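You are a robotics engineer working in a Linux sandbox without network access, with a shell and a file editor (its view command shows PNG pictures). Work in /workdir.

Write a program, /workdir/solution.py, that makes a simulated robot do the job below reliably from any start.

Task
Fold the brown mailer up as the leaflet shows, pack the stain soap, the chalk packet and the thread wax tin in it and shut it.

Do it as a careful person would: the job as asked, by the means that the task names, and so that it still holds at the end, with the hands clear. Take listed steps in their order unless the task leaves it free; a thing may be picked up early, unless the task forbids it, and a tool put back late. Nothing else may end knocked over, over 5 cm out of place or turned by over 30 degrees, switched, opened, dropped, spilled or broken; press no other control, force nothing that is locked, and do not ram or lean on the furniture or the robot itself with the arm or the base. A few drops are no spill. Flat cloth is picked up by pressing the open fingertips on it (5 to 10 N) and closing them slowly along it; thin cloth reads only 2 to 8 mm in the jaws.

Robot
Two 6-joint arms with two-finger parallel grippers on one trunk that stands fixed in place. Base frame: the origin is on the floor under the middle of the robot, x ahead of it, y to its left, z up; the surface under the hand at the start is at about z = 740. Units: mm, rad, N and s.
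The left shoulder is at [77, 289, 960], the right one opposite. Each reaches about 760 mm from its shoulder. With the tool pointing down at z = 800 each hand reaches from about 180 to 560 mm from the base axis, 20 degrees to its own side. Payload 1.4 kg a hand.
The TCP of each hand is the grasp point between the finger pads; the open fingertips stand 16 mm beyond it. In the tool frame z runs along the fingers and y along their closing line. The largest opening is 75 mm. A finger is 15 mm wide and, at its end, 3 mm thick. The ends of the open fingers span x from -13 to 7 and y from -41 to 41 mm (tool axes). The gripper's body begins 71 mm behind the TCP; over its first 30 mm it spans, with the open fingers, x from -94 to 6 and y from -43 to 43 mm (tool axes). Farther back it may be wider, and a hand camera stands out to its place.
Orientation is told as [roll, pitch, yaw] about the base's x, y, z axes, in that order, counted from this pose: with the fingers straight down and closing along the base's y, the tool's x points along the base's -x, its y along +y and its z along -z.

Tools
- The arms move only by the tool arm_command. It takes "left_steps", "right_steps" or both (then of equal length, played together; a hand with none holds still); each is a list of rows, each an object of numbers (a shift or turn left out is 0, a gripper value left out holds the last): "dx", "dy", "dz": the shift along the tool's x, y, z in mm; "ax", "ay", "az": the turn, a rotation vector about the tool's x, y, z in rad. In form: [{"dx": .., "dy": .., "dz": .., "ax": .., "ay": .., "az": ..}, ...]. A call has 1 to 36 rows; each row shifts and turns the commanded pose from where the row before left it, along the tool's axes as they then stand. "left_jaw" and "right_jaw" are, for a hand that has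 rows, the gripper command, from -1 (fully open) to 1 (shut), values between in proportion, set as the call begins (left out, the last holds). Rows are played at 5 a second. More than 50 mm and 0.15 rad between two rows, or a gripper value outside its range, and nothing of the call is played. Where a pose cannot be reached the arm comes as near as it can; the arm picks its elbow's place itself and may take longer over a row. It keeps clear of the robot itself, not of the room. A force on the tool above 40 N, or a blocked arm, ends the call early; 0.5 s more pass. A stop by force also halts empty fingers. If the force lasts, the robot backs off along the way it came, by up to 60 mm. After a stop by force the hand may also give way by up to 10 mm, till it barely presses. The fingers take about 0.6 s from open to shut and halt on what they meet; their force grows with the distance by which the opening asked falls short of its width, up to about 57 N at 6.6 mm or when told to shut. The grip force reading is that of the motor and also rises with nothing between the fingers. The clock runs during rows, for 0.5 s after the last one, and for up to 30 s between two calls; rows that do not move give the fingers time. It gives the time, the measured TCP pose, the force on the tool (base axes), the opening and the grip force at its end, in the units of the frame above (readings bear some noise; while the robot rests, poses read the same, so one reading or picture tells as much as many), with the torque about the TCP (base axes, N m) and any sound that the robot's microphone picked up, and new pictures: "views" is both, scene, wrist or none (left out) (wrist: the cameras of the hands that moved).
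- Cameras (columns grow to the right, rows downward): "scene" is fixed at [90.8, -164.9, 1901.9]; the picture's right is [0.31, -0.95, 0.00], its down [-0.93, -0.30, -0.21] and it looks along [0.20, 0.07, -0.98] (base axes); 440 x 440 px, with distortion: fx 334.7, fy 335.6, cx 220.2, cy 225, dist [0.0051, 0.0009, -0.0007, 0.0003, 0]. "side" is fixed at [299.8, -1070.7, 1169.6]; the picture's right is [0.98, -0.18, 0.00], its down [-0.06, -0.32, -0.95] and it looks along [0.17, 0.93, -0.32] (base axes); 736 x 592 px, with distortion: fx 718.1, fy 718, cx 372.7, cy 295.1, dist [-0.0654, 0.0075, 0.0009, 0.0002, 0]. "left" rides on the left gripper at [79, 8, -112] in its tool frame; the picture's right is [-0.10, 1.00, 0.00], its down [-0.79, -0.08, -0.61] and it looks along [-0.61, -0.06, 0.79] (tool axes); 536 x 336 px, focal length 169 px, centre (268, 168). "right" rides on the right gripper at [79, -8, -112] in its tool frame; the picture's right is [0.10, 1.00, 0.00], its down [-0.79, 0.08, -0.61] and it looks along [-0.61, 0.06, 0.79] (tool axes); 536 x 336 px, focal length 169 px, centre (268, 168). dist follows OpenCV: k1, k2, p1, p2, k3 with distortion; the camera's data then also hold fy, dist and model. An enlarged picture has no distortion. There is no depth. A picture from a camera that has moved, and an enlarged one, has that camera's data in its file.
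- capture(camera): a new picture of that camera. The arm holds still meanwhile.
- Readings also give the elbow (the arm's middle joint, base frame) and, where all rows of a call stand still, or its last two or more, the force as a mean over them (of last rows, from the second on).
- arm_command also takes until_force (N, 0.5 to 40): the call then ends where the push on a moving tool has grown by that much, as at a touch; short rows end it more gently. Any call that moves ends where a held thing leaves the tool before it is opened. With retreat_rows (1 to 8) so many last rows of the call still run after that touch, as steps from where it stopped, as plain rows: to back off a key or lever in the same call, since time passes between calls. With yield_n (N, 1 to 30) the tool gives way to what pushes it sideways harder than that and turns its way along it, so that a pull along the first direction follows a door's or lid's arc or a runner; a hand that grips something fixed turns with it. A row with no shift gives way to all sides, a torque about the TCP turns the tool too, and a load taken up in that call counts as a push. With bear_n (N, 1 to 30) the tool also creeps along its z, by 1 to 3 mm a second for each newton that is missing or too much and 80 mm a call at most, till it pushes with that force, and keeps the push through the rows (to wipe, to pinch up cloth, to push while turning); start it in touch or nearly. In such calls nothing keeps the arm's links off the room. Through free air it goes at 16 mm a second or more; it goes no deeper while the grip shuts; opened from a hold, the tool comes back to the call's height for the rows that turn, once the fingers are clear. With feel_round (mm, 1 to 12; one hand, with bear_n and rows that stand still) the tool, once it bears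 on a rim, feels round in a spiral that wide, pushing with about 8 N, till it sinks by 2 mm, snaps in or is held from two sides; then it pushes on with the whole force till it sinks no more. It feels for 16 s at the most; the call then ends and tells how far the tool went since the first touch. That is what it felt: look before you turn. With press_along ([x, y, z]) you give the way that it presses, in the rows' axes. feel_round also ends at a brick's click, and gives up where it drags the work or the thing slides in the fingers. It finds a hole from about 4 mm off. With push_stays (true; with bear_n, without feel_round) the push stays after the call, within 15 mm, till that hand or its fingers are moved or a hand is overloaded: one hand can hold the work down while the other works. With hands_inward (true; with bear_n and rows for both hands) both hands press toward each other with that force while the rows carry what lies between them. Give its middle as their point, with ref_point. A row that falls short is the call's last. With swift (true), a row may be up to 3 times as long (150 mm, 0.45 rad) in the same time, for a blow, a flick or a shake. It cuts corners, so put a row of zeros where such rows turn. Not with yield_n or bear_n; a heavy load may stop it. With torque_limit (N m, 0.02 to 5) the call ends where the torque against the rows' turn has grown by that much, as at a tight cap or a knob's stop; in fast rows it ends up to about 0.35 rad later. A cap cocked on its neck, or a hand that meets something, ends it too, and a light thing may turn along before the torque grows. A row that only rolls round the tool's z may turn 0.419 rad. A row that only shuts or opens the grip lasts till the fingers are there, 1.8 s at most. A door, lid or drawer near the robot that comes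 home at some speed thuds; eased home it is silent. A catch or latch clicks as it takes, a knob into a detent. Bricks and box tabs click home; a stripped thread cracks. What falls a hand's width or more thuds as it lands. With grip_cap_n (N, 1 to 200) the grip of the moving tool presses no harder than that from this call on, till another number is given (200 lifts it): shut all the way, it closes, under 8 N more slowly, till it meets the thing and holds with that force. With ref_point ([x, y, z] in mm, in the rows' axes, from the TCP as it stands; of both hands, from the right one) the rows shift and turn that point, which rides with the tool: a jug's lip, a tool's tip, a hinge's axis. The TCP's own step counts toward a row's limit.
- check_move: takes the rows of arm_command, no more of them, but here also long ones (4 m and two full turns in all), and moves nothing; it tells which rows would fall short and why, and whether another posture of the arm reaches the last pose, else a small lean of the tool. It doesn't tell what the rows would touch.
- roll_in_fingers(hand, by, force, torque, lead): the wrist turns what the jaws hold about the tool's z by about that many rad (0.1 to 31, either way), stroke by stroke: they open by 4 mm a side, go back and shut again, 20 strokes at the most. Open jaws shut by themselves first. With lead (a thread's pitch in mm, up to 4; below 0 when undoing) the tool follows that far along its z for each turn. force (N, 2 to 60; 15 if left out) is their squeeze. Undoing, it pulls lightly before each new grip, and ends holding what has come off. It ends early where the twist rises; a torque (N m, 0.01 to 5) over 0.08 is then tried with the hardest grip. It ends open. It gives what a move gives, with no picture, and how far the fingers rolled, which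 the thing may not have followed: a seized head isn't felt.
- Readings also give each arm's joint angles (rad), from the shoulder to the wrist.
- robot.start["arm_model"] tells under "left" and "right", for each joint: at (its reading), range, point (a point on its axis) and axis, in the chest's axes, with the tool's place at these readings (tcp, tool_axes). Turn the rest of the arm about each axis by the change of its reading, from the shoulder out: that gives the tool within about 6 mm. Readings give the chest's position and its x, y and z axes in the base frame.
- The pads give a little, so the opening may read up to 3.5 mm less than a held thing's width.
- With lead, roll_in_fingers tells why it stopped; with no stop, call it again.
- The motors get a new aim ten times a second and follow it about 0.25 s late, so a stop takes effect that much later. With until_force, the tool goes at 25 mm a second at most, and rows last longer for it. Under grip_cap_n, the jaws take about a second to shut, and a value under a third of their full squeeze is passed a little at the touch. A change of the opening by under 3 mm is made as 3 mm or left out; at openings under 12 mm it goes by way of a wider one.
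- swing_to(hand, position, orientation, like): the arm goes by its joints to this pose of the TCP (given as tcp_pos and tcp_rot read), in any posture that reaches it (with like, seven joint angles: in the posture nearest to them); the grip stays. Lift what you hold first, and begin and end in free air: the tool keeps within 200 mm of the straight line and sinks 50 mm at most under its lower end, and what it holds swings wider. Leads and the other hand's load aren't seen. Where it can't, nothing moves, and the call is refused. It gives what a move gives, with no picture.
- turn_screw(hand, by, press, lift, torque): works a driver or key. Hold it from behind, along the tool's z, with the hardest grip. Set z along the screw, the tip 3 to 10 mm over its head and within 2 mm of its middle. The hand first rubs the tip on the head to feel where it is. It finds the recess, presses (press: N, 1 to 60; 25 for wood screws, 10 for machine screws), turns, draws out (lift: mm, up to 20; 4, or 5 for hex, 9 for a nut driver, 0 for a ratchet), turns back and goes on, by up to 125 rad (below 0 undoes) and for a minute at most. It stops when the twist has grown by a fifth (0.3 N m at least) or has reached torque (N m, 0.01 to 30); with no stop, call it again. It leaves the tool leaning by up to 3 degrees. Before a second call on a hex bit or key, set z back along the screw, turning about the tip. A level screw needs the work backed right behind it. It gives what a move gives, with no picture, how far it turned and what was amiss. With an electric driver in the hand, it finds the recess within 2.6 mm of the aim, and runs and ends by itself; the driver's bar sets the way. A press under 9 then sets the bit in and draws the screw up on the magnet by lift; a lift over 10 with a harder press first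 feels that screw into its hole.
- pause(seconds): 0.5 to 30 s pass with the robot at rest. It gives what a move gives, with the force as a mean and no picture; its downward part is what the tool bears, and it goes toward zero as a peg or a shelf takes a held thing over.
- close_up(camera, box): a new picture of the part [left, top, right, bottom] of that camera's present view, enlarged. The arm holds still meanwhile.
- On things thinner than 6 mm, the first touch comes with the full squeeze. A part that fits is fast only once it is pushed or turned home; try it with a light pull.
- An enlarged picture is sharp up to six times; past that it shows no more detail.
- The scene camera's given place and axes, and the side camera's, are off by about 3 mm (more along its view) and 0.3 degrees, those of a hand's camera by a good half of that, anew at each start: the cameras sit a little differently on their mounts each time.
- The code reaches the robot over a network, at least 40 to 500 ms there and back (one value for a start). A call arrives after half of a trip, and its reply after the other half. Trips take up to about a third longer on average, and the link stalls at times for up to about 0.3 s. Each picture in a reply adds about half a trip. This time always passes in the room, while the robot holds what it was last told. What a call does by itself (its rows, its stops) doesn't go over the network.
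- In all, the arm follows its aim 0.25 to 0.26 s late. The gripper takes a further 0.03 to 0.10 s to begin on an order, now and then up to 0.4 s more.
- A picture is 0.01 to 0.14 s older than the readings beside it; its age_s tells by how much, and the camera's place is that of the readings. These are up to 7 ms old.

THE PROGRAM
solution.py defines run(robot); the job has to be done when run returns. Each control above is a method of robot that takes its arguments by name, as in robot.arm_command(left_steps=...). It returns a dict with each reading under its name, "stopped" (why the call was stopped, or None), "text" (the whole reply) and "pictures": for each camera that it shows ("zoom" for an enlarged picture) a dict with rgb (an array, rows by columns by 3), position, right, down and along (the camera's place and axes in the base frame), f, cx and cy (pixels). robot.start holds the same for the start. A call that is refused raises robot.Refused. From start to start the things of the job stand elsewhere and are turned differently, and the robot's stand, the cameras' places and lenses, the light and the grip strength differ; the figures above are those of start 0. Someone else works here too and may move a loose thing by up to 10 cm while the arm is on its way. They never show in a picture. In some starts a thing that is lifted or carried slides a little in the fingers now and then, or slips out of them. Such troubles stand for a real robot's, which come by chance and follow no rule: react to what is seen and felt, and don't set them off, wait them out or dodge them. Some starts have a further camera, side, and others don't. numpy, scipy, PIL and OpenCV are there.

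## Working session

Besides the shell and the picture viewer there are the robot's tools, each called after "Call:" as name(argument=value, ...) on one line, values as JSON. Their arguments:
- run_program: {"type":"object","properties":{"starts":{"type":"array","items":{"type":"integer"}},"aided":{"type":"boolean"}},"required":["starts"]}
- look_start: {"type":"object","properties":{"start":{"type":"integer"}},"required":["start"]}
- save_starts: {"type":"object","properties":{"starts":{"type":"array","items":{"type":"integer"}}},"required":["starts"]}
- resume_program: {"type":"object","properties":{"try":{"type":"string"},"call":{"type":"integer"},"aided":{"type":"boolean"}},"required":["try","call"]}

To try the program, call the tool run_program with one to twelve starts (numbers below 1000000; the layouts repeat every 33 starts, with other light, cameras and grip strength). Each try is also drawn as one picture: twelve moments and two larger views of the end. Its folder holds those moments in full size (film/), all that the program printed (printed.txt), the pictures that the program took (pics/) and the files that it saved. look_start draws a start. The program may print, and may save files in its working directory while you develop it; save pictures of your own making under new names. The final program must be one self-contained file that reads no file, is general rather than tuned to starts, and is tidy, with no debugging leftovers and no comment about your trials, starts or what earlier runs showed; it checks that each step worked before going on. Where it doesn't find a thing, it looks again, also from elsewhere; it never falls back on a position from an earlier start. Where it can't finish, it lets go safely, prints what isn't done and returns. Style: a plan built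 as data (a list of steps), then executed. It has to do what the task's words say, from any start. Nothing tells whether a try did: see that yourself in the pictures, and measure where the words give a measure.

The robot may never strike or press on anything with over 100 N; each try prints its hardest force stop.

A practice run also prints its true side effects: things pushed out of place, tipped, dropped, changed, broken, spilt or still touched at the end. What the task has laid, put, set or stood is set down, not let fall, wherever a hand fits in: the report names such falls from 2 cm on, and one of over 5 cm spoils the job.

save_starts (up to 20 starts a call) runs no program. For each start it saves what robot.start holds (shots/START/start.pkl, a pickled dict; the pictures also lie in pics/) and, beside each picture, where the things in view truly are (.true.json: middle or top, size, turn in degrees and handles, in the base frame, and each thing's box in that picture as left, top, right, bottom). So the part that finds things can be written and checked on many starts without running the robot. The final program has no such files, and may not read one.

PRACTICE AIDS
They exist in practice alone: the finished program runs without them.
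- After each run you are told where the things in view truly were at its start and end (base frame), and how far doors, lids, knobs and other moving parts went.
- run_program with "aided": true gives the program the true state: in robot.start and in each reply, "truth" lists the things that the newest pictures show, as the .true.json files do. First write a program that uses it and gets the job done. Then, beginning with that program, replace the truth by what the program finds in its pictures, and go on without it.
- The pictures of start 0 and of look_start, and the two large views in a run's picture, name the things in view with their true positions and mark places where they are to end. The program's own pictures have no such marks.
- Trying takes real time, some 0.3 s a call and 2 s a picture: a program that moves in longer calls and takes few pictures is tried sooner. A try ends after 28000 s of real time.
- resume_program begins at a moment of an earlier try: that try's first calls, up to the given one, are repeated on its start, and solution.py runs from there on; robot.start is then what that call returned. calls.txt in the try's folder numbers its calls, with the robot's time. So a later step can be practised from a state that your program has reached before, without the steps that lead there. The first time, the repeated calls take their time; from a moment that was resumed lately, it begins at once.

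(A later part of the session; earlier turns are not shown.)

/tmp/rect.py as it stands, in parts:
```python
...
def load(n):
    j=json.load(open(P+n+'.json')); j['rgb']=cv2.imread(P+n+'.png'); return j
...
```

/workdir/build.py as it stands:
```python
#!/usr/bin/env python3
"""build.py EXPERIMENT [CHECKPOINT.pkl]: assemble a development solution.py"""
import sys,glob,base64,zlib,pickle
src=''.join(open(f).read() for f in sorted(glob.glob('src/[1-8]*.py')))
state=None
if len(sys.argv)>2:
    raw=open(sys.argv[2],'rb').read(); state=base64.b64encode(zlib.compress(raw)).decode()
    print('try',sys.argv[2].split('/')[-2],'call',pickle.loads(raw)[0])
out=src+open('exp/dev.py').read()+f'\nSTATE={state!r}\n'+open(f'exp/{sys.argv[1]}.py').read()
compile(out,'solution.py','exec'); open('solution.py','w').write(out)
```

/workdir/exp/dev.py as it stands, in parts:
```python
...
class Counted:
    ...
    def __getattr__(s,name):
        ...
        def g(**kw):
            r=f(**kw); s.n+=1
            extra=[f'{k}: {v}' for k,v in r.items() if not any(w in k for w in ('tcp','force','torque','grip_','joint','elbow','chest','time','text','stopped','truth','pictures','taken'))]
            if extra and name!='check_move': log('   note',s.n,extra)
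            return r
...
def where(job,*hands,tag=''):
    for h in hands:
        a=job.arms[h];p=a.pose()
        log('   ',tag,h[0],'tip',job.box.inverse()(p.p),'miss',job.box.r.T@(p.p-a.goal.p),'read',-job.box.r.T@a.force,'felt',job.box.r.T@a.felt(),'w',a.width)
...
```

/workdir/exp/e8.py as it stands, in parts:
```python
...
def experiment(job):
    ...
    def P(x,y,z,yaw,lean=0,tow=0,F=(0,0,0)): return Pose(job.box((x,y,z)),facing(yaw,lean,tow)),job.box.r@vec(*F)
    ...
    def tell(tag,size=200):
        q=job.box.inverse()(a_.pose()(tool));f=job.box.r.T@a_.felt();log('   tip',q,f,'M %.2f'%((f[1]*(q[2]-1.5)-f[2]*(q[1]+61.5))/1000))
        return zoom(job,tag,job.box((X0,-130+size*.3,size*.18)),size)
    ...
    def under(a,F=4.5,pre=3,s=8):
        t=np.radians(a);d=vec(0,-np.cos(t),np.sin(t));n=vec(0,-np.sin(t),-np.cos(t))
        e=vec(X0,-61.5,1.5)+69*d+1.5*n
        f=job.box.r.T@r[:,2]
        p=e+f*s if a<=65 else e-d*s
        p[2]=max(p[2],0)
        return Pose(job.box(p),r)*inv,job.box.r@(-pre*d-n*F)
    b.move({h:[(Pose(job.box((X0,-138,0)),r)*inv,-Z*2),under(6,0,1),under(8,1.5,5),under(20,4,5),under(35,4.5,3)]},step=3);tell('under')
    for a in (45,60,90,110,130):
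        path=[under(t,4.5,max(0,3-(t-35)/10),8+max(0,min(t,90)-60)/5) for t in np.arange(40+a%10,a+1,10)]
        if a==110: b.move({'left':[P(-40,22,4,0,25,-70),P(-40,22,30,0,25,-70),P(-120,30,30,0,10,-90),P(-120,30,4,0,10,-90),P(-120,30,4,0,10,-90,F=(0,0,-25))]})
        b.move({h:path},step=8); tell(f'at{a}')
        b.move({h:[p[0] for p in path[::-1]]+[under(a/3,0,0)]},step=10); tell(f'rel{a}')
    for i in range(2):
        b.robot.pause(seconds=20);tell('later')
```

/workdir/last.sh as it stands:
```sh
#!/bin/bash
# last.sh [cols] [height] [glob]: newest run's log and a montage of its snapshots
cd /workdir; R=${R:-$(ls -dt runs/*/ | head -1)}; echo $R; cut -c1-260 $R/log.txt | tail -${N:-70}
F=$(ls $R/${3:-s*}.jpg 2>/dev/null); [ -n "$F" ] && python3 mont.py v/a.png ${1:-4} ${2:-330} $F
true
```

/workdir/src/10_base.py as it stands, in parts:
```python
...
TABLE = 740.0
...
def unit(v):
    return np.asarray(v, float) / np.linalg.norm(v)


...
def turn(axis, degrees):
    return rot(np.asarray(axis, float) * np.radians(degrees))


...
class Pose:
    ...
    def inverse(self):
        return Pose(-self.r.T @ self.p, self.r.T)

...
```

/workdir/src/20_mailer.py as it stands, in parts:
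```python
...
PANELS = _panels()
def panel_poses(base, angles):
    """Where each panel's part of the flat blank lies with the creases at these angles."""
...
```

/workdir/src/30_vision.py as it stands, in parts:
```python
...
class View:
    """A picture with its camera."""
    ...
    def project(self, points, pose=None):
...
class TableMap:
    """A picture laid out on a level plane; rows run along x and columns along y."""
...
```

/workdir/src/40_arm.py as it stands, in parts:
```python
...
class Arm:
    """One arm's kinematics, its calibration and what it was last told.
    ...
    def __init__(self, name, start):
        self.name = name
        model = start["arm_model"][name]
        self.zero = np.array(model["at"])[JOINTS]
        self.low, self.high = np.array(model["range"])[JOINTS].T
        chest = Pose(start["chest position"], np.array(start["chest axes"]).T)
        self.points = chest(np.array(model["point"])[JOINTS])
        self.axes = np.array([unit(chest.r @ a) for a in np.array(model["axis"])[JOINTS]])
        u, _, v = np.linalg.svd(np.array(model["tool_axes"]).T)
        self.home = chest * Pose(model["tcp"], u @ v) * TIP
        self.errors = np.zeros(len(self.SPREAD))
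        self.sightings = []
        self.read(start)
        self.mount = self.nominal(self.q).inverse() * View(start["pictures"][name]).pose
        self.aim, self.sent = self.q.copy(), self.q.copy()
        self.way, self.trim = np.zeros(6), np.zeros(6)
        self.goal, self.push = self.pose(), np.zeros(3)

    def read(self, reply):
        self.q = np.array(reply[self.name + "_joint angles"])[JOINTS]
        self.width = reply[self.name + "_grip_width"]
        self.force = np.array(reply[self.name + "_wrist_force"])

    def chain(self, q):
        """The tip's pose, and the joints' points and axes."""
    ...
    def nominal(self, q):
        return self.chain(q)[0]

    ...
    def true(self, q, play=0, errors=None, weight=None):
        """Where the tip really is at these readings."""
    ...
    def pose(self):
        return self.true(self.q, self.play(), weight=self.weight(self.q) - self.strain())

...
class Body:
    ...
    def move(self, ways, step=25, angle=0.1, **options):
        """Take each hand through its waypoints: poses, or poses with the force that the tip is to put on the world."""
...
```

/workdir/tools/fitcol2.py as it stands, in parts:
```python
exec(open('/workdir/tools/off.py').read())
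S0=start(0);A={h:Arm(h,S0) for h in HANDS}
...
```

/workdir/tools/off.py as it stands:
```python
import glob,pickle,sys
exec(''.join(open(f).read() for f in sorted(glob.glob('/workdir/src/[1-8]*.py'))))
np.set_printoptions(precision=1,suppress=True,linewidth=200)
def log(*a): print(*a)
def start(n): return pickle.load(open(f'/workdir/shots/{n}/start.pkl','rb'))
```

View /workdir/start0/pics/000_side.png

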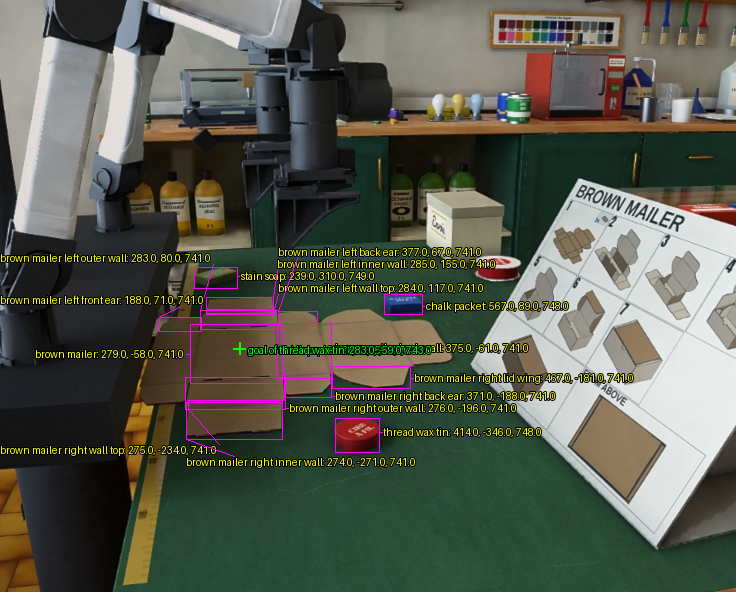

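```bash
cd /workdir && ls v | head -80; ls runs; cat shots/14/pics/000_scene.true.json 2>/dev/null | head -c 6000; ls shots/14 shots/14/pics
```

```text
a.png
b.png
rect_raw.png
002_start0
003_start6
004_start11
005_start11
005_start16
006_start0
007_start11
008_start11
009_start11
010_start11
011_start11
012_start11
013_start11
014_start11
015_start11
016_start11
017_start11
018_start0
019_start11
020_start11
021_start11
022_start14
023_start14
024_start14
025_start14
{"time_s": 0.0, "things": [{"name": "brown mailer", "centre": [464.0, -52.0, 741.0], "size": [206.0, 123.0, 3.0], "yaw": 4.0, "tilt": 0, "foot_top_z": [740.0, 743.0], "box": [185, 156, 241, 229]}, {"name": "stain soap", "centre": [251.0, 278.0, 749.0], "size": [72.0, 46.0, 18.0], "yaw": -108.0, "tilt": 0, "foot_top_z": [740.0, 758.0], "box": [132, 285, 151, 303]}, {"name": "brown mailer inside", "top": [464.0, -48.0, 743.0], "size": [162.0, 96.0], "yaw": 4.0}, {"name": "chalk packet", "centre": [346.0, 364.0, 748.0], "size": [56.0, 50.0, 17.0], "yaw": -63.0, "tilt": 0, "foot_top_z": [740.0, 757.0], "box": [88, 263, 107, 287]}, {"name": "thread wax tin", "centre": [315.0, -324.0, 748.0], "size": [52.0, 52.0, 17.0], "yaw": 17.0, "tilt": 0, "foot_top_z": [740.0, 757.0], "box": [306, 200, 322, 213]}, {"name": "brown mailer left lid wing", "centre": [334.0, 131.0, 741.0], "handles": [[307.0, 142.0, 741.0]], "moves": "turns", "axis": [-0.06, 1.0, 0.0], "pivot": [360.0, 131.0, 741.0], "now": 0.0, "shut_open": [90.0, 0.0], "box": [161, 236, 191, 265]}, {"name": "brown mailer left front ear", "centre": [343.0, -154.0, 741.0], "handles": [[320.0, -152.0, 741.0]], "moves": "turns", "axis": [-0.06, 1.0, 0.0], "pivot": [370.0, -155.0, 741.0], "now": -0.0, "shut_open": [90.0, 0.0], "box": [250, 205, 271, 227]}, {"name":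 "brown mailer left back ear", "centre": [331.0, 35.0, 741.0], "handles": [[309.0, 29.0, 741.0]], "moves": "turns", "axis": [-0.06, 1.0, 0.0], "pivot": [358.0, 39.0, 741.0], "now": 0.0, "shut_open": [90.0, 0.0], "box": [193, 229, 218, 252]}, {"name": "brown mailer left wall top", "centre": [288.0, -63.0, 741.0], "moves": "turns", "axis": [-0.06, 1.0, 0.0], "pivot": [292.0, -63.0, 741.0], "now": 0.0, "shut_open": [90.0, 0.0], "box": [223, 234, 258, 251]}, {"name": "brown mailer left outer wall", "centre": [326.0, -60.0, 741.0], "moves": "turns", "axis": [-0.06, 1.0, 0.0], "pivot": [361.0, -58.0, 741.0], "now": 0.0, "shut_open": [90.0, 0.0], "box": [212, 216, 258, 250]}, {"name": "brown mailer left inner wall", "centre": [251.0, -65.0, 741.0], "handles": [[225.0, -67.0, 741.0]], "moves": "turns", "axis": [-0.06, 1.0, 0.0], "pivot": [285.0, -63.0, 741.0], "now": 0.0, "shut_open": [90.0, 0.0], "box": [223, 236, 267, 271]}, {"name": "brown mailer lid", "centre": [452.0, 138.0, 741.0], "moves": "turns", "axis": [1.0, 0.06, 0.0], "pivot": [456.0, 79.0, 741.0], "now": -0.0, "shut_open": [90.0, 0.0], "box": [133, 183, 190, 243]}, {"name": "brown mailer tuck flap", "centre": [446.0, 229.0, 741.0], "handles": [[445.0, 252.0, 741.0]], "moves": "turns", "axis": [1.0, 0.06, 0.0], "pivot": [448.0, 198.0, 741.0], "now": -0.0, "shut_open": [90.0, 0.0]}, {"name": "brown mailer back wall", "centre": [458.0, 44.0, 741.0], "moves": "turns", "axis": [1.0, 0.06, 0.0], "pivot": [460.0, 10.0, 741.0], "now": -0.0, "shut_open": [90.0, 0.0], "box": [166, 173, 212, 238]}, {"name": "brown mailer front wall", "centre": [470.0, -147.0, 741.0], "moves": "turns", "axis": [-1.0, -0.06, 0.0], "pivot": [468.0, -113.0, 741.0], "now": 0.0, "shut_open": [90.0, 0.0], "box": [221, 157, 258, 211]}, {"name": "brown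 mailer right lid wing", "centre": [570.0, 146.0, 741.0], "handles": [[595.0, 160.0, 741.0]], "moves": "turns", "axis": [0.06, -1.0, 0.0], "pivot": [544.0, 142.0, 741.0], "now": 0.0, "shut_open": [90.0, 0.0], "box": [133, 174, 166, 196]}]}shots/14:
pics
start.pkl

shots/14/pics:
000_left.json
000_left.png
000_left.true.json
000_right.json
000_right.png
000_right.true.json
000_scene.json
000_scene.png
000_scene.true.json
000_side.json
000_side.png
000_side.true.json
```

```bash
cd /workdir && ls runs/002_start0 runs/002_start0/pics runs/003_start6 runs/003_start6/pics pics | head -100; cat exp/e1.py exp/e2.py
```

```text
pics:

runs/002_start0:
calls.txt
film
film.png
pics
printed.txt
solution.py

runs/002_start0/pics:
000_left.json
000_left.png
000_right.json
000_right.png
000_scene.json
000_scene.png
000_side.json
000_side.png
001_zoom.json
001_zoom.png
002_zoom.json
002_zoom.png
003_zoom.json
003_zoom.png
004_zoom.json
004_zoom.png
005_left.json
005_left.png
005_right.json
005_right.png
005_scene.json
005_scene.png
006_zoom.json
006_zoom.png
007_zoom.json
007_zoom.png
008_zoom.json
008_zoom.png

runs/003_start6:
calls.txt
film
film.png
pics
printed.txt
solution.py

runs/003_start6/pics:
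000_left.json
000_left.png
000_right.json
000_right.png
000_scene.json
000_scene.png
000_side.json
000_side.png
002_zoom.json
002_zoom.png
003_zoom.json
003_zoom.png
004_zoom.json
004_zoom.png
005_zoom.json
005_zoom.png
006_zoom.json
006_zoom.png
007_zoom.json
007_zoom.png
008_zoom.json
008_zoom.png
009_zoom.json
009_zoom.png
010_zoom.json
010_zoom.png
011_zoom.json
011_zoom.png
013_zoom.json
013_zoom.png
014_zoom.json
014_zoom.png
015_zoom.json
015_zoom.png
016_zoom.json
016_zoom.png
def run(robot):
    b=Bot(robot)
    print(robot.check_move(left_steps=[dict(dx=-400,dz=100)])['text'])
    print({k:v for k,v in robot.check_move(left_steps=[dict(dx=-10,dz=10)]).items()})
    b.go(left=[([250,400,950],DOWN)],right=[([250,-400,950],DOWN)],views='both')
    for i in range(3): b.go(left=[b.cmd['left']],tag='still')
    for i in range(5): b.go(left=[(b.cmd['left'][0]+[0,0,-2],DOWN)],tag='down2')
    for i in range(8): b.go(left=[(b.cmd['left'][0]+[0,0,2],DOWN)],tag='up2')
    for i in range(8): b.go(left=[(b.cmd['left'][0]+[0,-2,0],DOWN)],tag='y-2')
    for i in range(8): b.go(left=[(b.cmd['left'][0]+[2,0,0],DOWN)],tag='x+2')
    rng=np.random.default_rng(0)
    for h,sg in (('left',1),('right',-1)):
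        for i in range(14):
            p=np.array([rng.uniform(330,450),sg*rng.uniform(-30,150),rng.uniform(800,900)])
            R=rpy([-sg*rng.uniform(-.1,.6),rng.uniform(-.5,.1),-sg*rng.uniform(-.8,1.5)])
            b.go(**{h:[(p,R)]},views='wrist',tag='cal',step=40,turn=.14)
        b.go(**{h:[(b.cmd[h][0]*[1,1,0]+[0,0,900],DOWN),([250,sg*400,950],DOWN)]})
    b.go(left=[([400,200,850],DOWN),([400,200,780],DOWN)])
    for z in range(770,735,-4): b.go(left=[([400,200,z],DOWN)],rest=2,tag='press')
    b.go(left=[([400,200,850],DOWN)])
    b.save()
def run(robot):
    b=Bot(robot)
    b.go(left=[([250,400,950],DOWN)],right=[([250,-400,950],DOWN)],views='both',rest=3)
    rng=np.random.default_rng(1)
    def ok(h,way):
        q=qof(b.r,h)
        for p,R in b.path(h,way,40,.14):
            q=ik(h,p,R,q)
            if (q<QLO+.15).any() or (q>QHI-.15).any() or q[2]<.6: return False
        return True
    for h,sg in (('left',1),('right',-1)):
        n=0
        while n<30:
            p=np.array([rng.uniform(280,480),sg*rng.uniform(-80,200),rng.uniform(800,900)])
            R=rpy([-sg*rng.uniform(-.3,.8),rng.uniform(-.7,.2),-sg*rng.uniform(-.8,1.8)])
            if not ok(h,[(p,R)]): continue
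            n+=1
            b.go(**{h:[(p,R)]},views='wrist',tag='cal',step=40,turn=.14,rest=3)
            if n%5==0:
                for d in ([6,0,0],[0,6,0],[0,0,8]):
                    p=p+np.array(d)*rng.choice([-1,1])*1.5
                    b.go(**{h:[(p,R)]},views='wrist',tag='small',rest=3)
        b.go(**{h:[(b.cmd[h][0]*[1,1,0]+[0,0,900],b.cmd[h][1]),([300,sg*200,900],DOWN),([250,sg*400,950],DOWN)]})
    b.save()
```

```bash
cd /workdir && python3 mont.py v/a.png 2 620 runs/002_start0/pics/001_zoom.png runs/002_start0/pics/002_zoom.png runs/002_start0/pics/003_zoom.png runs/002_start0/pics/004_zoom.png; cat mont.py
```

```text
import sys,cv2,numpy as np
def mont(files,out,cols=3,h=440,labels=None):
    ims=[]
    for i,f in enumerate(files):
        im=cv2.imread(f) if isinstance(f,str) else f
        im=cv2.resize(im,(int(im.shape[1]*h/im.shape[0]),h),interpolation=cv2.INTER_AREA if im.shape[0]>h else cv2.INTER_CUBIC)
        lab=labels[i] if labels else (f.split('/')[-1][:-4] if isinstance(f,str) else str(i))
        cv2.putText(im,lab,(3,16),0,.55,(0,255,255),1,cv2.LINE_AA)
        ims.append(im)
    rows=[np.hstack(ims[i:i+cols]) for i in range(0,len(ims),cols)]
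    W=max(r.shape[1] for r in rows)
    cv2.imwrite(out,np.vstack([np.pad(r,((0,0),(0,W-r.shape[1]),(0,0))) for r in rows]))
if __name__=='__main__':
    mont(sys.argv[4:],sys.argv[1],int(sys.argv[2]),int(sys.argv[3]))
```

View /workdir/v/a.png

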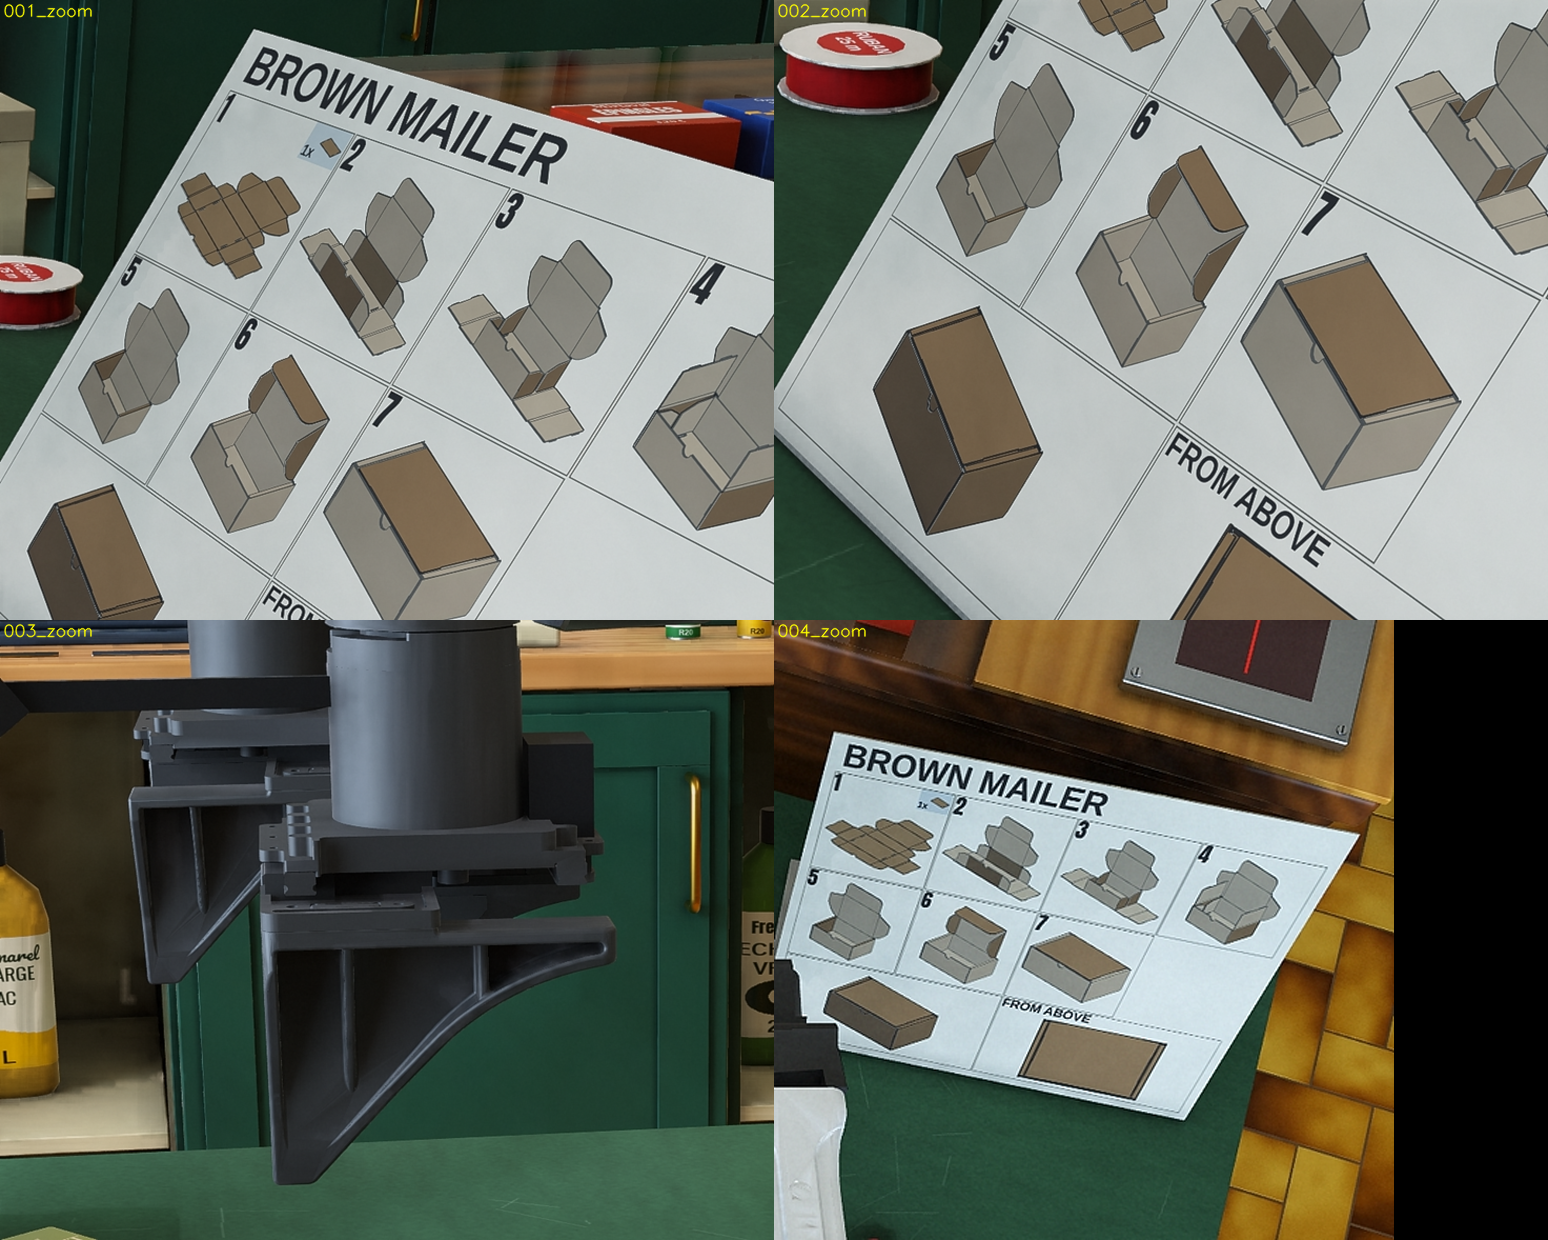

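```bash
cd /workdir && python3 - <<'E'
s=open('exp/e8.py').read()
i=s.index("    for a in (45,60,90,110,130):")
s=s[:i]+'''    def go(a0,a1,F=4.5,pre=2):
        path=[under(t,F,pre,8+max(0,min(t,90)-60)/5) for t in np.linspace(a0,a1,int(abs(a1-a0)/10)+2)]
        return path
    b.move({h:go(40,85)},step=8); tell('at85')
    b.move({h:[p[0] for p in go(85,30)]},step=10); tell('rel')
    b.move({'left':[P(-40,22,4,0,25,-70),P(-40,22,30,0,25,-70),P(-40,120,30,0,30,-80),P(-40,120,4,0,30,-80),P(-40,120,4,0,30,-80,F=(0,0,-20))]})
    rest=42
    for a,hold in ((110,0),(130,0),(150,0),(170,0),(170,0),(170,20),(180,0)):
        b.move({h:[under(rest-8,0,0)]+go(rest+5,a,4,2.5)},step=8); tell(f'at{a}')
        if hold: b.robot.pause(seconds=hold)
        b.move({h:[p[0] for p in go(a,a*.5-15)]},step=10); A=tell(f'rel{a}'); rest=A.get('front',a/2)
    for i in range(2):
        b.robot.pause(seconds=25);tell('later')
'''
open('exp/e9.py','w').write(s)
E
./build.py e9 runs/022_start14/ck_cal.pkl
```

```text
try 022_start14 call 33
```

Call:
resume_program(try="022_start14", call=33, aided=true)

```text
start 14: the program ran to its end; ended at 262 s after 52 calls; force stops 0; side effects: order box back is still touched; picture: runs/026_start14/film.png
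truly, at the start (base frame, mm): brown mailer middle [464.0, -52.0, 741.0], turned 4.0 degrees; stain soap middle [251.0, 278.0, 749.0], turned -108.0 degrees; brown mailer inside top [464.0, -48.0, 743.0], turned 4.0 degrees; chalk packet middle [346.0, 364.0, 748.0], turned -63.0 degrees; thread wax tin middle [315.0, -324.0, 748.0], turned 17.0 degrees; brown mailer left lid wing middle [334.0, 131.0, 741.0], turned to 0.0 degrees (shut 90.0, open 0.0); brown mailer left front ear middle [343.0, -154.0, 741.0], turned to -0.0 degrees (shut 90.0, open 0.0); brown mailer left back ear middle [331.0, 35.0, 741.0], turned to 0.0 degrees (shut 90.0, open 0.0); brown mailer left wall top middle [288.0, -63.0, 741.0], turned to 0.0 degrees (shut 90.0, open 0.0); brown mailer left outer wall middle [326.0, -60.0, 741.0], turned to 0.0 degrees (shut 90.0, open 0.0); brown mailer left inner wall middle [251.0, -65.0, 741.0], turned to 0.0 degrees (shut 90.0, open 0.0); brown mailer lid middle [452.0, 138.0, 741.0], turned to -0.0 degrees (shut 90.0, open 0.0); brown mailer tuck flap middle [446.0, 229.0, 741.0], turned to -0.0 degrees (shut 90.0, open 0.0); brown mailer back wall middle [458.0, 44.0, 741.0], turned to -0.0 degrees (shut 90.0, open 0.0); brown mailer front wall middle [470.0, -147.0, 741.0], turned to 0.0 degrees (shut 90.0, open 0.0); brown mailer right lid wing middle [570.0, 146.0, 741.0], turned to 0.0 degrees (shut 90.0, open 0.0)
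truly, at the end (base frame, mm): brown mailer middle [464.0, -52.0, 742.0], turned 4.0 degrees; stain soap middle [251.0, 278.0, 749.0], turned -108.0 degrees; brown mailer inside top [464.0, -48.0, 743.0], turned 4.0 degrees; chalk packet middle [346.0, 364.0, 748.0], turned -63.0 degrees; thread wax tin middle [315.0, -324.0, 748.0], turned 17.0 degrees; brown mailer back wall middle [458.0, 44.0, 741.0], turned to -0.1 degrees (shut 90.0, open 0.0); brown mailer front wall middle [468.0, -115.0, 776.0], turned to 88.4 degrees (shut 90.0, open 0.0); brown mailer lid middle [452.0, 138.0, 742.0], turned to 0.2 degrees (shut 90.0, open 0.0); brown mailer left back ear middle [331.0, 34.0, 742.0], turned to 0.3 degrees (shut 90.0, open 0.0); brown mailer left front ear middle [342.0, -129.0, 774.0], turned to -13.2 degrees (shut 90.0, open 0.0); brown mailer left lid wing middle [334.0, 131.0, 742.0], turned to 0.4 degrees (shut 90.0, open 0.0); brown mailer left outer wall middle [326.0, -61.0, 742.0], turned to 0.0 degrees (shut 90.0, open 0.0); brown mailer tuck flap middle [446.0, 228.0, 742.0], turned to -0.0 degrees (shut 90.0, open 0.0); brown mailer left wall top middle [289.0, -63.0, 742.0], turned to -0.0 degrees (shut 90.0, open 0.0); brown mailer right lid wing middle [569.0, 146.0, 742.0], turned to 0.1 degrees (shut 90.0, open 0.0); brown mailer right front ear middle [595.0, -113.0, 775.0], turned to -13.2 degrees (shut 90.0, open 0.0)
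truly, parts that move: brown mailer left lid wing turns from 90 (shut) to 0 (open) degrees: 0 at the start, 0 to 0.4 on the way, 0.4 at the end; brown mailer left front ear turns from 90 (shut) to 0 (open) degrees: -0 at the start, -27.8 to -0 on the way, -13.2 at the end; brown mailer left back ear turns from 90 (shut) to 0 (open) degrees: 0 at the start, 0 to 0.3 on the way, 0.3 at the end; brown mailer left wall top turns from 90 (shut) to 0 (open) degrees: 0 at the start, 0 to 0 on the way, -0 at the end; brown mailer left outer wall turns from 90 (shut) to 0 (open) degrees: 0 at the start, 0 to 0.1 on the way, 0 at the end; brown mailer left inner wall turns from 90 (shut) to 0 (open) degrees: 0 at the start, 0 to 0 on the way, -0 at the end; brown mailer lid turns from 90 (shut) to 0 (open) degrees: -0 at the start, -0 to 0.2 on the way, 0.2 at the end; brown mailer tuck flap turns from 90 (shut) to 0 (open) degrees: -0 at the start, -0 to -0 on the way, -0 at the end
```

```bash
cd /workdir && ./last.sh 5 240
```

```text
runs/026_start14/
     l tip [-44.4  25.6   0.4] miss [-4.4  3.6 -3.6] read [ -1.   -3.8 -27.2] felt [ -0.2  -2.9 -25.3] w 0.0
  land [ -40.3 -137.6    0.1] catch [ -39.7 -132.5    0.4] felt [-0.4  5.2 -5.1]
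   tip [ -41.2 -140.7    9.9] [0.3 0.1 1.1] M 0.09
[45] set: front=6
   tip [ -41.6 -122.    30.3] [-0.3  6.7 -0.1] M 0.19
[47] under: front=30
   tip [-42.2 -67.6  60.3] [ 0.2  4.5 -1.8] M 0.25
[49] at85: front=85
   tip [ -41.7 -119.9   28.4] [ 0.3 -0.1  2. ] M 0.12
[51] rel: front=43
   tip [-40.7 -51.2  53.4] [-0.4  4.4 -5.3] M 0.28
[54] at110: front=103
   tip [ -40.8 -111.3   39. ] [ 0.1 -0.1  0.9] M 0.04
[56] rel110: front=54
   tip [-40.5 -39.5  41.1] [-0.3  3.2 -4.5] M 0.23
[58] at130: front=121
   tip [ -40.9 -102.7   47.2] [ 0.2 -0.1  0.5] M 0.02
[60] rel130: front=65
   tip [-42.2 -29.5  32.9] [-0.1  3.  -7.6] M 0.34
[62] at150: front=137 Lfe=-2 Rfe=-2
   tip [-41.3 -92.9  51.3] [ 0.1 -0.3  1.2] M 0.02
[64] rel150: front=76 Lfe=-1 Rfe=-1
   tip [-41.3 -25.   32.8] [  0.7   4.2 -12.9] M 0.60
[66] at170: front=141 Lfe=-9 Rfe=-9
   tip [-40.1 -82.7  54.7] [-0.1 -0.1  0.9] M 0.01
[68] rel170: front=82 Lfe=-1 Rfe=-1
   tip [-42.6 -25.4  31.8] [  0.6   4.3 -13.1] M 0.60
[70] at170: front=142 Lfe=-9 Rfe=-9
   tip [-40.5 -82.9  55. ] [-0.1 -0.1  1. ] M 0.01
[72] rel170: front=83 Lfe=-1 Rfe=-1
   tip [-42.7 -25.5  32. ] [  0.6   4.1 -12.6] M 0.58
[74] at170: front=142 Lfe=-9 Rfe=-9
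   tip [-41.2 -83.8  54.1] [-0.2  0.1  0.4] M 0.01
[77] rel170: front=88 Lfe=-13 Rfe=-13
   tip [-43.1 -22.9  28.1] [  1.1   3.5 -12.8] M 0.59
[79] at180: front=147 Lfe=-24 Rfe=-24
   tip [-40.2 -78.   55.1] [-0.3 -0.   0.4] M 0.01
[81] rel180: front=88 Lfe=-13 Rfe=-13
   tip [-40.2 -78.   55.1] [-0.3 -0.   0.4] M 0.01
[83] later: front=88 Lfe=-13 Rfe=-13
   tip [-40.2 -78.   55.1] [-0.3 -0.   0.4] M 0.01
[85] later: front=88 Lfe=-13 Rfe=-13
```

```bash
cd /workdir && cat > /tmp/l.py <<'E'
exec(open('tools/off.py').read())
import json
ims=[]
for n in range(20):
    s=start(n); v=View(s['pictures']['scene']); m=TableMap(v,740,4.0,(40,-760),(1080,760))
    im=np.ascontiguousarray(m.rgb[::-1,::-1].clip(0,255).astype(np.uint8)[:,:,::-1])
    H,W=im.shape[:2]
    for x in range(200,1001,200): cv2.line(im,(0,H-1-(x-40)//4),(W,H-1-(x-40)//4),(255,255,0),1) if x==400 else cv2.line(im,(0,H-1-(x-40)//4),(12,H-1-(x-40)//4),(255,255,0),1)
    cv2.line(im,(W//2,0),(W//2,H),(255,255,0),1)
    cv2.putText(im,str(n),(3,16),0,.6,(0,255,255),2); ims.append(im)
    T={}
    for c in ('scene','side','left','right'):
        for t in json.load(open(f'shots/{n}/pics/000_{c}.true.json'))['things']: T[t['name']]=t
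    print(n,*[(k.split()[1],T[k]['centre'][:2],T[k]['yaw']) if k in T else None for k in ('stain soap','chalk packet','thread wax tin')], s['chest position'])
cv2.imwrite('v/a.png',np.vstack([np.hstack(ims[i:i+4]) for i in range(0,20,4)]))
s=start(0);a=Arm('right',s);tip,P,A=a.chain(a.q);print(tip.inverse()(P),A@tip.r,np.degrees(a.low),np.degrees(a.high),sep='\n');print(P)
E
python3 /tmp/l.py
```

```text
0 ('soap', [239.0, 310.0], 39.0) ('packet', [567.0, 89.0], -180.0) ('wax', [414.0, -346.0], 39.0) [0.0, 0.1, 960.2]
1 ('soap', [240.0, 327.0], -109.0) ('packet', [497.0, 311.0], 46.0) ('wax', [214.0, -458.0], 87.0) [0.1, -0.1, 960.0]
2 ('soap', [437.0, 227.0], 172.0) ('packet', [579.0, 302.0], 102.0) ('wax', [587.0, -401.0], -72.0) [0.2, -0.0, 960.0]
3 ('soap', [460.0, 206.0], 148.0) ('packet', [447.0, 302.0], -146.0) ('wax', [330.0, -350.0], 95.0) [-0.1, 0.1, 960.1]
4 ('soap', [427.0, 324.0], 34.0) ('packet', [478.0, 156.0], -163.0) ('wax', [558.0, -440.0], 34.0) [-0.1, 0.1, 960.1]
5 ('soap', [247.0, 310.0], 161.0) ('packet', [417.0, 389.0], -141.0) ('wax', [329.0, -319.0], -90.0) [-0.0, 0.0, 960.1]
6 ('soap', [403.0, 330.0], 48.0) ('packet', [502.0, 390.0], 120.0) ('wax', [458.0, -347.0], -39.0) [0.1, -0.1, 960.0]
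7 ('soap', [474.0, 332.0], 1.0) ('packet', [742.0, 310.0], 130.0) ('wax', [441.0, -304.0], -101.0) [0.2, 0.1, 959.9]
8 ('soap', [312.0, 346.0], 93.0) ('packet', [407.0, 336.0], 89.0) ('wax', [413.0, -359.0], 96.0) [0.1, 0.0, 960.0]
9 ('soap', [492.0, 253.0], 1.0) ('packet', [386.0, 314.0], -15.0) ('wax', [598.0, -419.0], 142.0) [0.1, -0.1, 960.2]
10 ('soap', [274.0, 190.0], -127.0) ('packet', [461.0, 257.0], -2.0) ('wax', [445.0, -458.0], -133.0) [0.1, -0.2, 959.9]
11 ('soap', [674.0, 365.0], -121.0) ('packet', [663.0, 255.0], 104.0) ('wax', [617.0, -275.0], -91.0) [0.1, 0.2, 960.1]
12 ('soap', [429.0, 141.0], 67.0) ('packet', [594.0, 304.0], -32.0) ('wax', [523.0, -338.0], -7.0) [0.0, -0.0, 960.0]
13 ('soap', [492.0, 430.0], -114.0) ('packet', [411.0, 336.0], 73.0) ('wax', [502.0, -341.0], -134.0) [0.2, -0.1, 960.0]
14 ('soap', [251.0, 278.0], -108.0) ('packet', [346.0, 364.0], -63.0) ('wax', [315.0, -324.0], 17.0) [-0.0, 0.0, 960.0]
15 ('soap', [411.0, 228.0], -74.0) ('packet', [438.0, 368.0], 98.0) ('wax', [419.0, -490.0], 159.0) [0.0, 0.1, 960.0]
16 ('soap', [265.0, 259.0], 139.0) ('packet', [455.0, 340.0], -10.0) ('wax', [433.0, -374.0], -42.0) [-0.1, 0.1, 960.0]
17 ('soap', [641.0, 537.0], -88.0) ('packet', [556.0, 517.0], 42.0) ('wax', [687.0, -256.0], 53.0) [-0.0, -0.1, 960.0]
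18 ('soap', [490.0, 276.0], 51.0) ('packet', [321.0, 420.0], -106.0) ('wax', [267.0, -390.0], -175.0) [0.0, 0.0, 960.0]
19 ('soap', [568.0, 381.0], 24.0) ('packet', [430.0, 423.0], 159.0) ('wax', [271.0, -393.0], 34.0) [-0.2, 0.1, 959.9]
[[ 285.2 -109.7   14.3]
 [ 266.4 -102.9  -26.6]
 [ 195.3  -76.3 -279.4]
 [ -43.7    1.  -256.3]
 [ -81.6   12.3 -182.3]
 [ -44.     0.  -147. ]]
[[ 0.   0.  -1. ]
 [ 0.3  1.   0. ]
 [ 0.3  1.   0. ]
 [ 0.3  1.   0. ]
 [ 1.  -0.3 -0. ]
 [-0.   0.   1. ]]
[-148.  -88.    2.  -88.    2. -118.]
[173. 118. 175.  88. 178. 118.]
[[  59.9 -299.9  919.3]
 [  78.9 -293.5  960.2]
 [ 151.3 -269.6 1213. ]
 [ 389.5 -190.3 1189.6]
 [ 427.  -177.9 1115.5]
 [ 389.3 -189.9 1080.3]]
```

View /workdir/v/a.png

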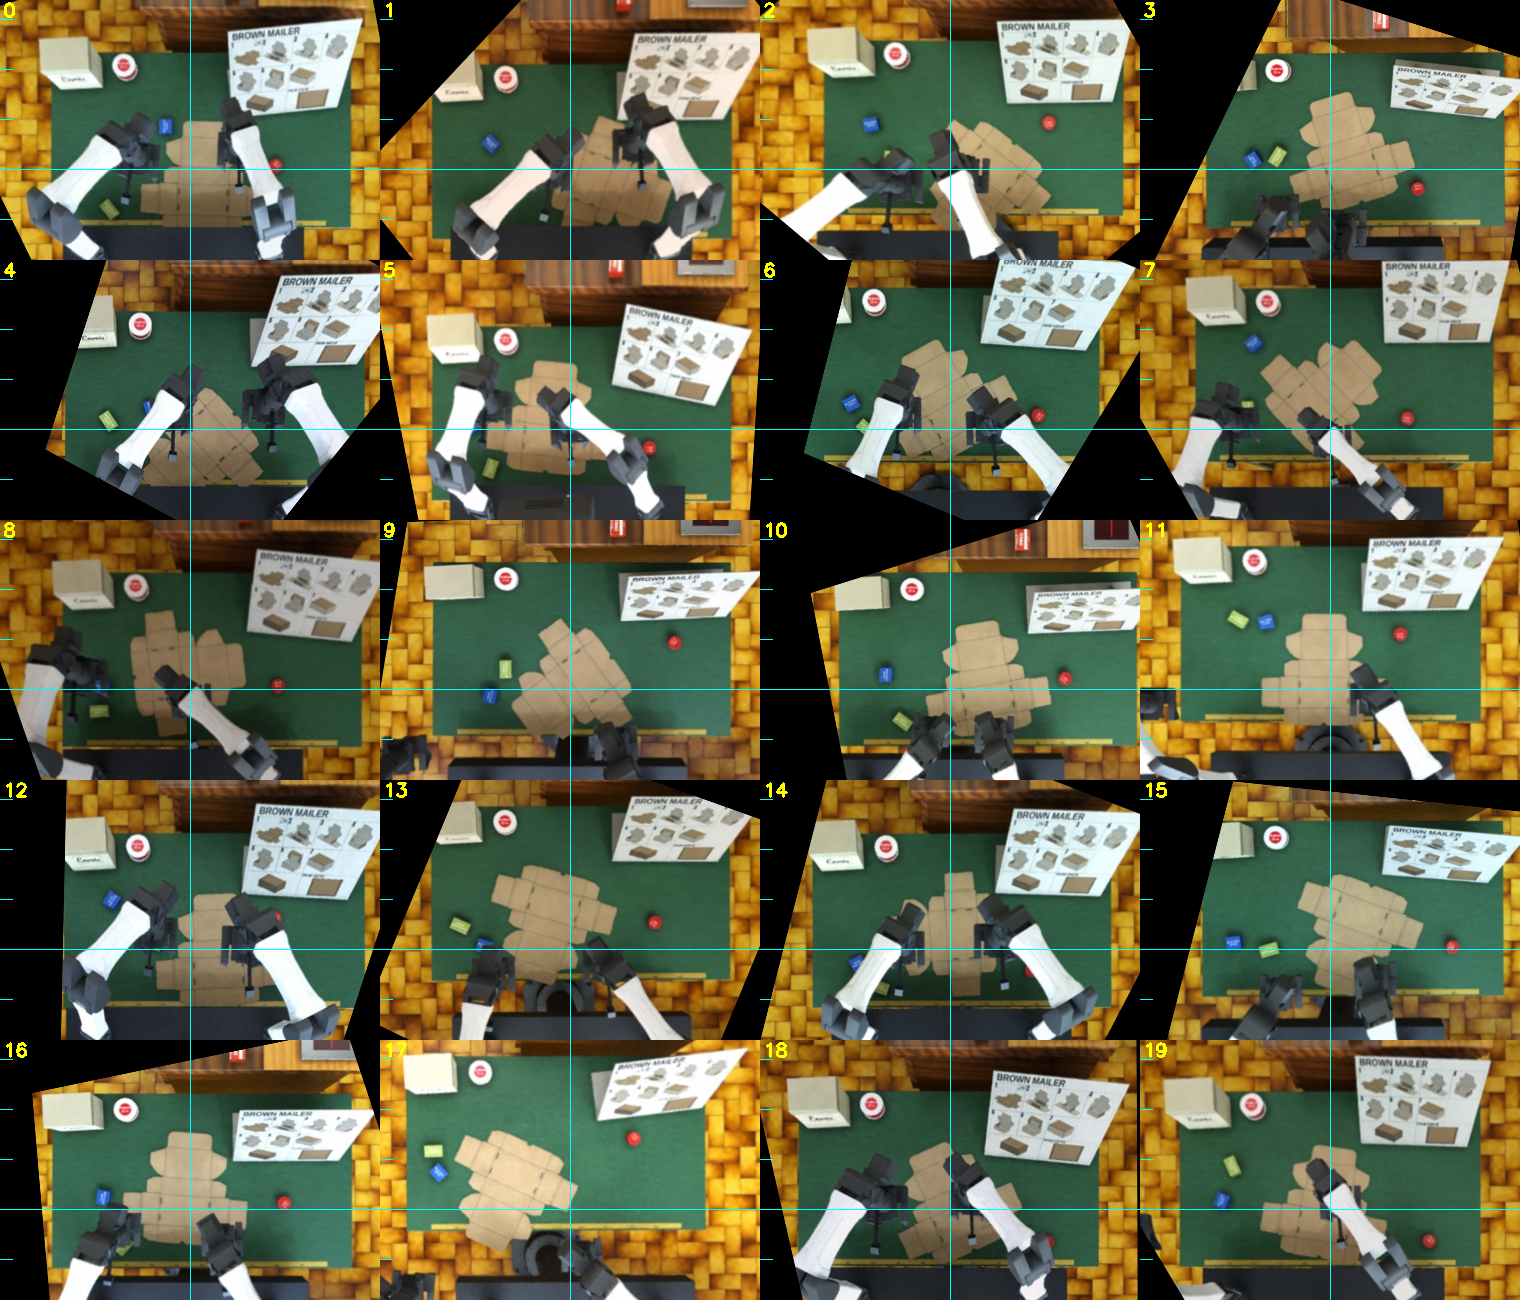

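```bash
cd /workdir && cat > tools/geo.py <<'E'
# offline geometry of the hands, for clearance checks and drawings
def _box(x,y,h,d=8):
    g=[np.linspace(a,b,max(2,int(abs(b-a)/d)+2)) for a,b in (x,y,h)]
    P=np.stack(np.meshgrid(*g,indexing='ij'),-1); m=np.ones(P.shape[:3],bool); m[1:-1,1:-1,1:-1]=False
    return P[m]*[1,1,-1]
def _cyl(a,b,r,d=9):
    a,b=np.array(a,float),np.array(b,float);w=unit(b-a);u=unit(np.cross(w,X if abs(w[0])<.9 else Y));v=np.cross(w,u)
    t=np.linspace(0,2*np.pi,max(6,int(6.28*r/d)),endpoint=False);ring=np.cos(t)[:,None]*u+np.sin(t)[:,None]*v
    return np.concatenate([a+(b-a)*s+ring*r for s in np.linspace(0,1,int(np.linalg.norm(b-a)/d)+2)]+[a+ring*r/2,b+ring*r/2])
def _finger():
    P=[]
    for h in list(np.arange(0,30,2.))+list(np.arange(30,76,4.)):
        lo=np.interp(h,[0,54,60,64,76],[-6,-55,-72,-94,-94]); t=np.interp(h,[0,22,70,76],[2.5,7,23,24])
        for x in np.linspace(lo,6,max(3,int((6-lo)/4))):
            P+=[(x,0,-h),(x,t*np.interp(x,[-94,-20,6],[.45,1,1]),-h)]
        for y in np.linspace(0,t,max(2,int(t/3)))[1:-1]: P+=[(6,y,-h)]
    return np.array(P)
FINGER=_finger()
PLATE=np.concatenate([_box((-84,9),(-43,43),(87,105)),_box((-42,6),(-30,30),(76,87)),_box((-88,-67),(-20,20),(105,130)),_cyl((-44,0,-105),(-44,0,-212),29)])
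def hand_points(arm,q,opening):
    tip,P,A=arm.chain(q); s=1 if arm.name=='left' else -1
    cam=np.concatenate([_cyl((-15,0,-143),(92,0,-143),7),_box((72,102),(-14+8*s,14+8*s),(120,152))])
    f=FINGER+[0,opening/2,0]
    w=tip((-44,0,-182)); out=A[4]*np.sign(A[4]@(P[4]-w)); out=-out if (P[4]-w)@(tip.p-P[0])*0<0 else out
    parts={'f+':tip(f),'f-':tip(f*[1,-1,1]),'body':tip(PLATE),'cam':tip(cam),
      'j5':_cyl(w+out*30,w+out*98,31),'j4':_cyl(P[3]-A[3]*38,P[3]+A[3]*38,34),'link':_cyl(P[3],w+out*65,26),'fore':_cyl(P[2],P[3],36,14)}
    return parts
def panel_gap(name,pose,pts):
    d=pose.inverse()(pts); poly=np.array(PANELS[name][3],float); a=poly; b=np.roll(poly,-1,0); e=b-a
    w=d[:,None,:2]-a; t=np.clip((w*e).sum(-1)/(e*e).sum(-1),0,1); dist=np.linalg.norm(w-t[...,None]*e,axis=-1).min(1)
    y=d[:,1:2]; cross=((a[:,1]>y)!=(b[:,1]>y))&(d[:,0:1]<a[:,0]+(y-a[:,1])*e[:,0]/np.where(e[:,1]==0,1e-9,e[:,1]))
    dist=np.where(cross.sum(1)%2==1,0,dist)
    return np.hypot(dist,np.maximum(np.abs(d[:,2]-1.5)-1.5,0))
def clearances(parts,box,angles,limit=15):
    out={}; poses=panel_poses(box,angles)
    for k,pts in parts.items():
        for n,p in poses.items():
            d=p.inverse()(pts); poly=np.array(PANELS[n][3]); m=(np.abs(d[:,2])<limit+3)&(d[:,:2]>poly.min(0)-limit).all(1)&(d[:,:2]<poly.max(0)+limit).all(1)
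            if m.any():
                g=panel_gap(n,p,pts[m]).min()
                if g<limit: out[k,n]=g
        z=pts[:,2].min()-TABLE
        if z<limit: out[k,'table']=z
    return out
def draw(box,angles,hands,az=-20,el=30,size=420,span=620,label='',centre=(0,10,90)):
    e=turn(Z,box.yaw-90+az)@turn(Y,-el)@X; r=unit(np.cross(Z,e)); u=np.cross(e,r); c=box(centre); k=size/span
    pr=lambda p:np.stack([size/2+k*(p-c)@r,size/2-k*(p-c)@u],-1); im=np.full((size,size,3),235,np.uint8); zb=np.full((size,size),-1e9)
    yy,xx=np.mgrid[:size,:size]; base=c+((xx-size/2)/k)[...,None]*r+((size/2-yy)/k)[...,None]*u
    for n,p in panel_poses(box,angles).items():
        P=p(np.c_[np.array(PANELS[n][3]),np.full(len(PANELS[n][3]),1.5)]); m=np.zeros((size,size),np.uint8); q=np.round(pr(P)).astype(np.int32)
        cv2.fillPoly(m,[q],1); cv2.polylines(m,[q],True,2); nn=p.r[:,2]; den=nn@e; z=((P[0]-base)@nn)/(den if abs(den)>.02 else .02); ok=(m>0)&(z>zb); zb[ok]=z[ok]
        im[ok]=np.array([110,160,200])*(.6+.4*abs(nn@unit(e+Z+r*.5))); im[ok&(m==2)]=40
    for j,parts in enumerate(hands):
        for n,pts in parts.items():
            q=np.round(pr(pts)).astype(int); z=(pts-c)@e; col={'f':(0,0,200),'b':(60,60,60),'c':(200,0,0),'j':(0,130,0),'l':(0,130,130)}[n[0]] if n!='fore' else (170,170,170)
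            for dx,dy in ((0,0),(1,0),(0,1),(1,1)):
                a=q+[dx,dy]; ok=((a>=0)&(a<size)).all(1); a,zz=a[ok],z[ok]; ok=zz>zb[a[:,1],a[:,0]]; im[a[ok,1],a[ok,0]]=col
    cv2.putText(im,label,(3,14),0,.45,(0,0,0),1,cv2.LINE_AA); return im
E
cat > /tmp/l.py <<'E'
exec(open('tools/off.py').read()); exec(open('tools/geo.py').read())
ims=[]
for n in (0,5,12,18):
    s=start(n); v=View(s['pictures']['side']); im=cv2.resize(v.rgb[:,:,::-1].copy(),None,fx=3,fy=3,interpolation=cv2.INTER_CUBIC); im=(255*(im/255.)**.6).astype(np.uint8)
    a=Arm('right',s)
    for k,p in hand_points(a,a.q,75).items():
        for u in (v.project(p)+.5)*3: cv2.circle(im,tuple(int(x) for x in u),1,(0,0,255) if k[0]!='j' else (0,255,0),-1)
    c=((v.project(a.nominal(a.q)((-30,0,-140)))+.5)*3).astype(int); im=np.pad(im,((400,400),(400,400),(0,0))); ims.append(im[c[1]+50:c[1]+750,c[0]+50:c[0]+750])
cv2.imwrite('v/a.png',np.vstack([np.hstack(ims[:2]),np.hstack(ims[2:])]))
E
python3 /tmp/l.py
```

```text
(no output)
```

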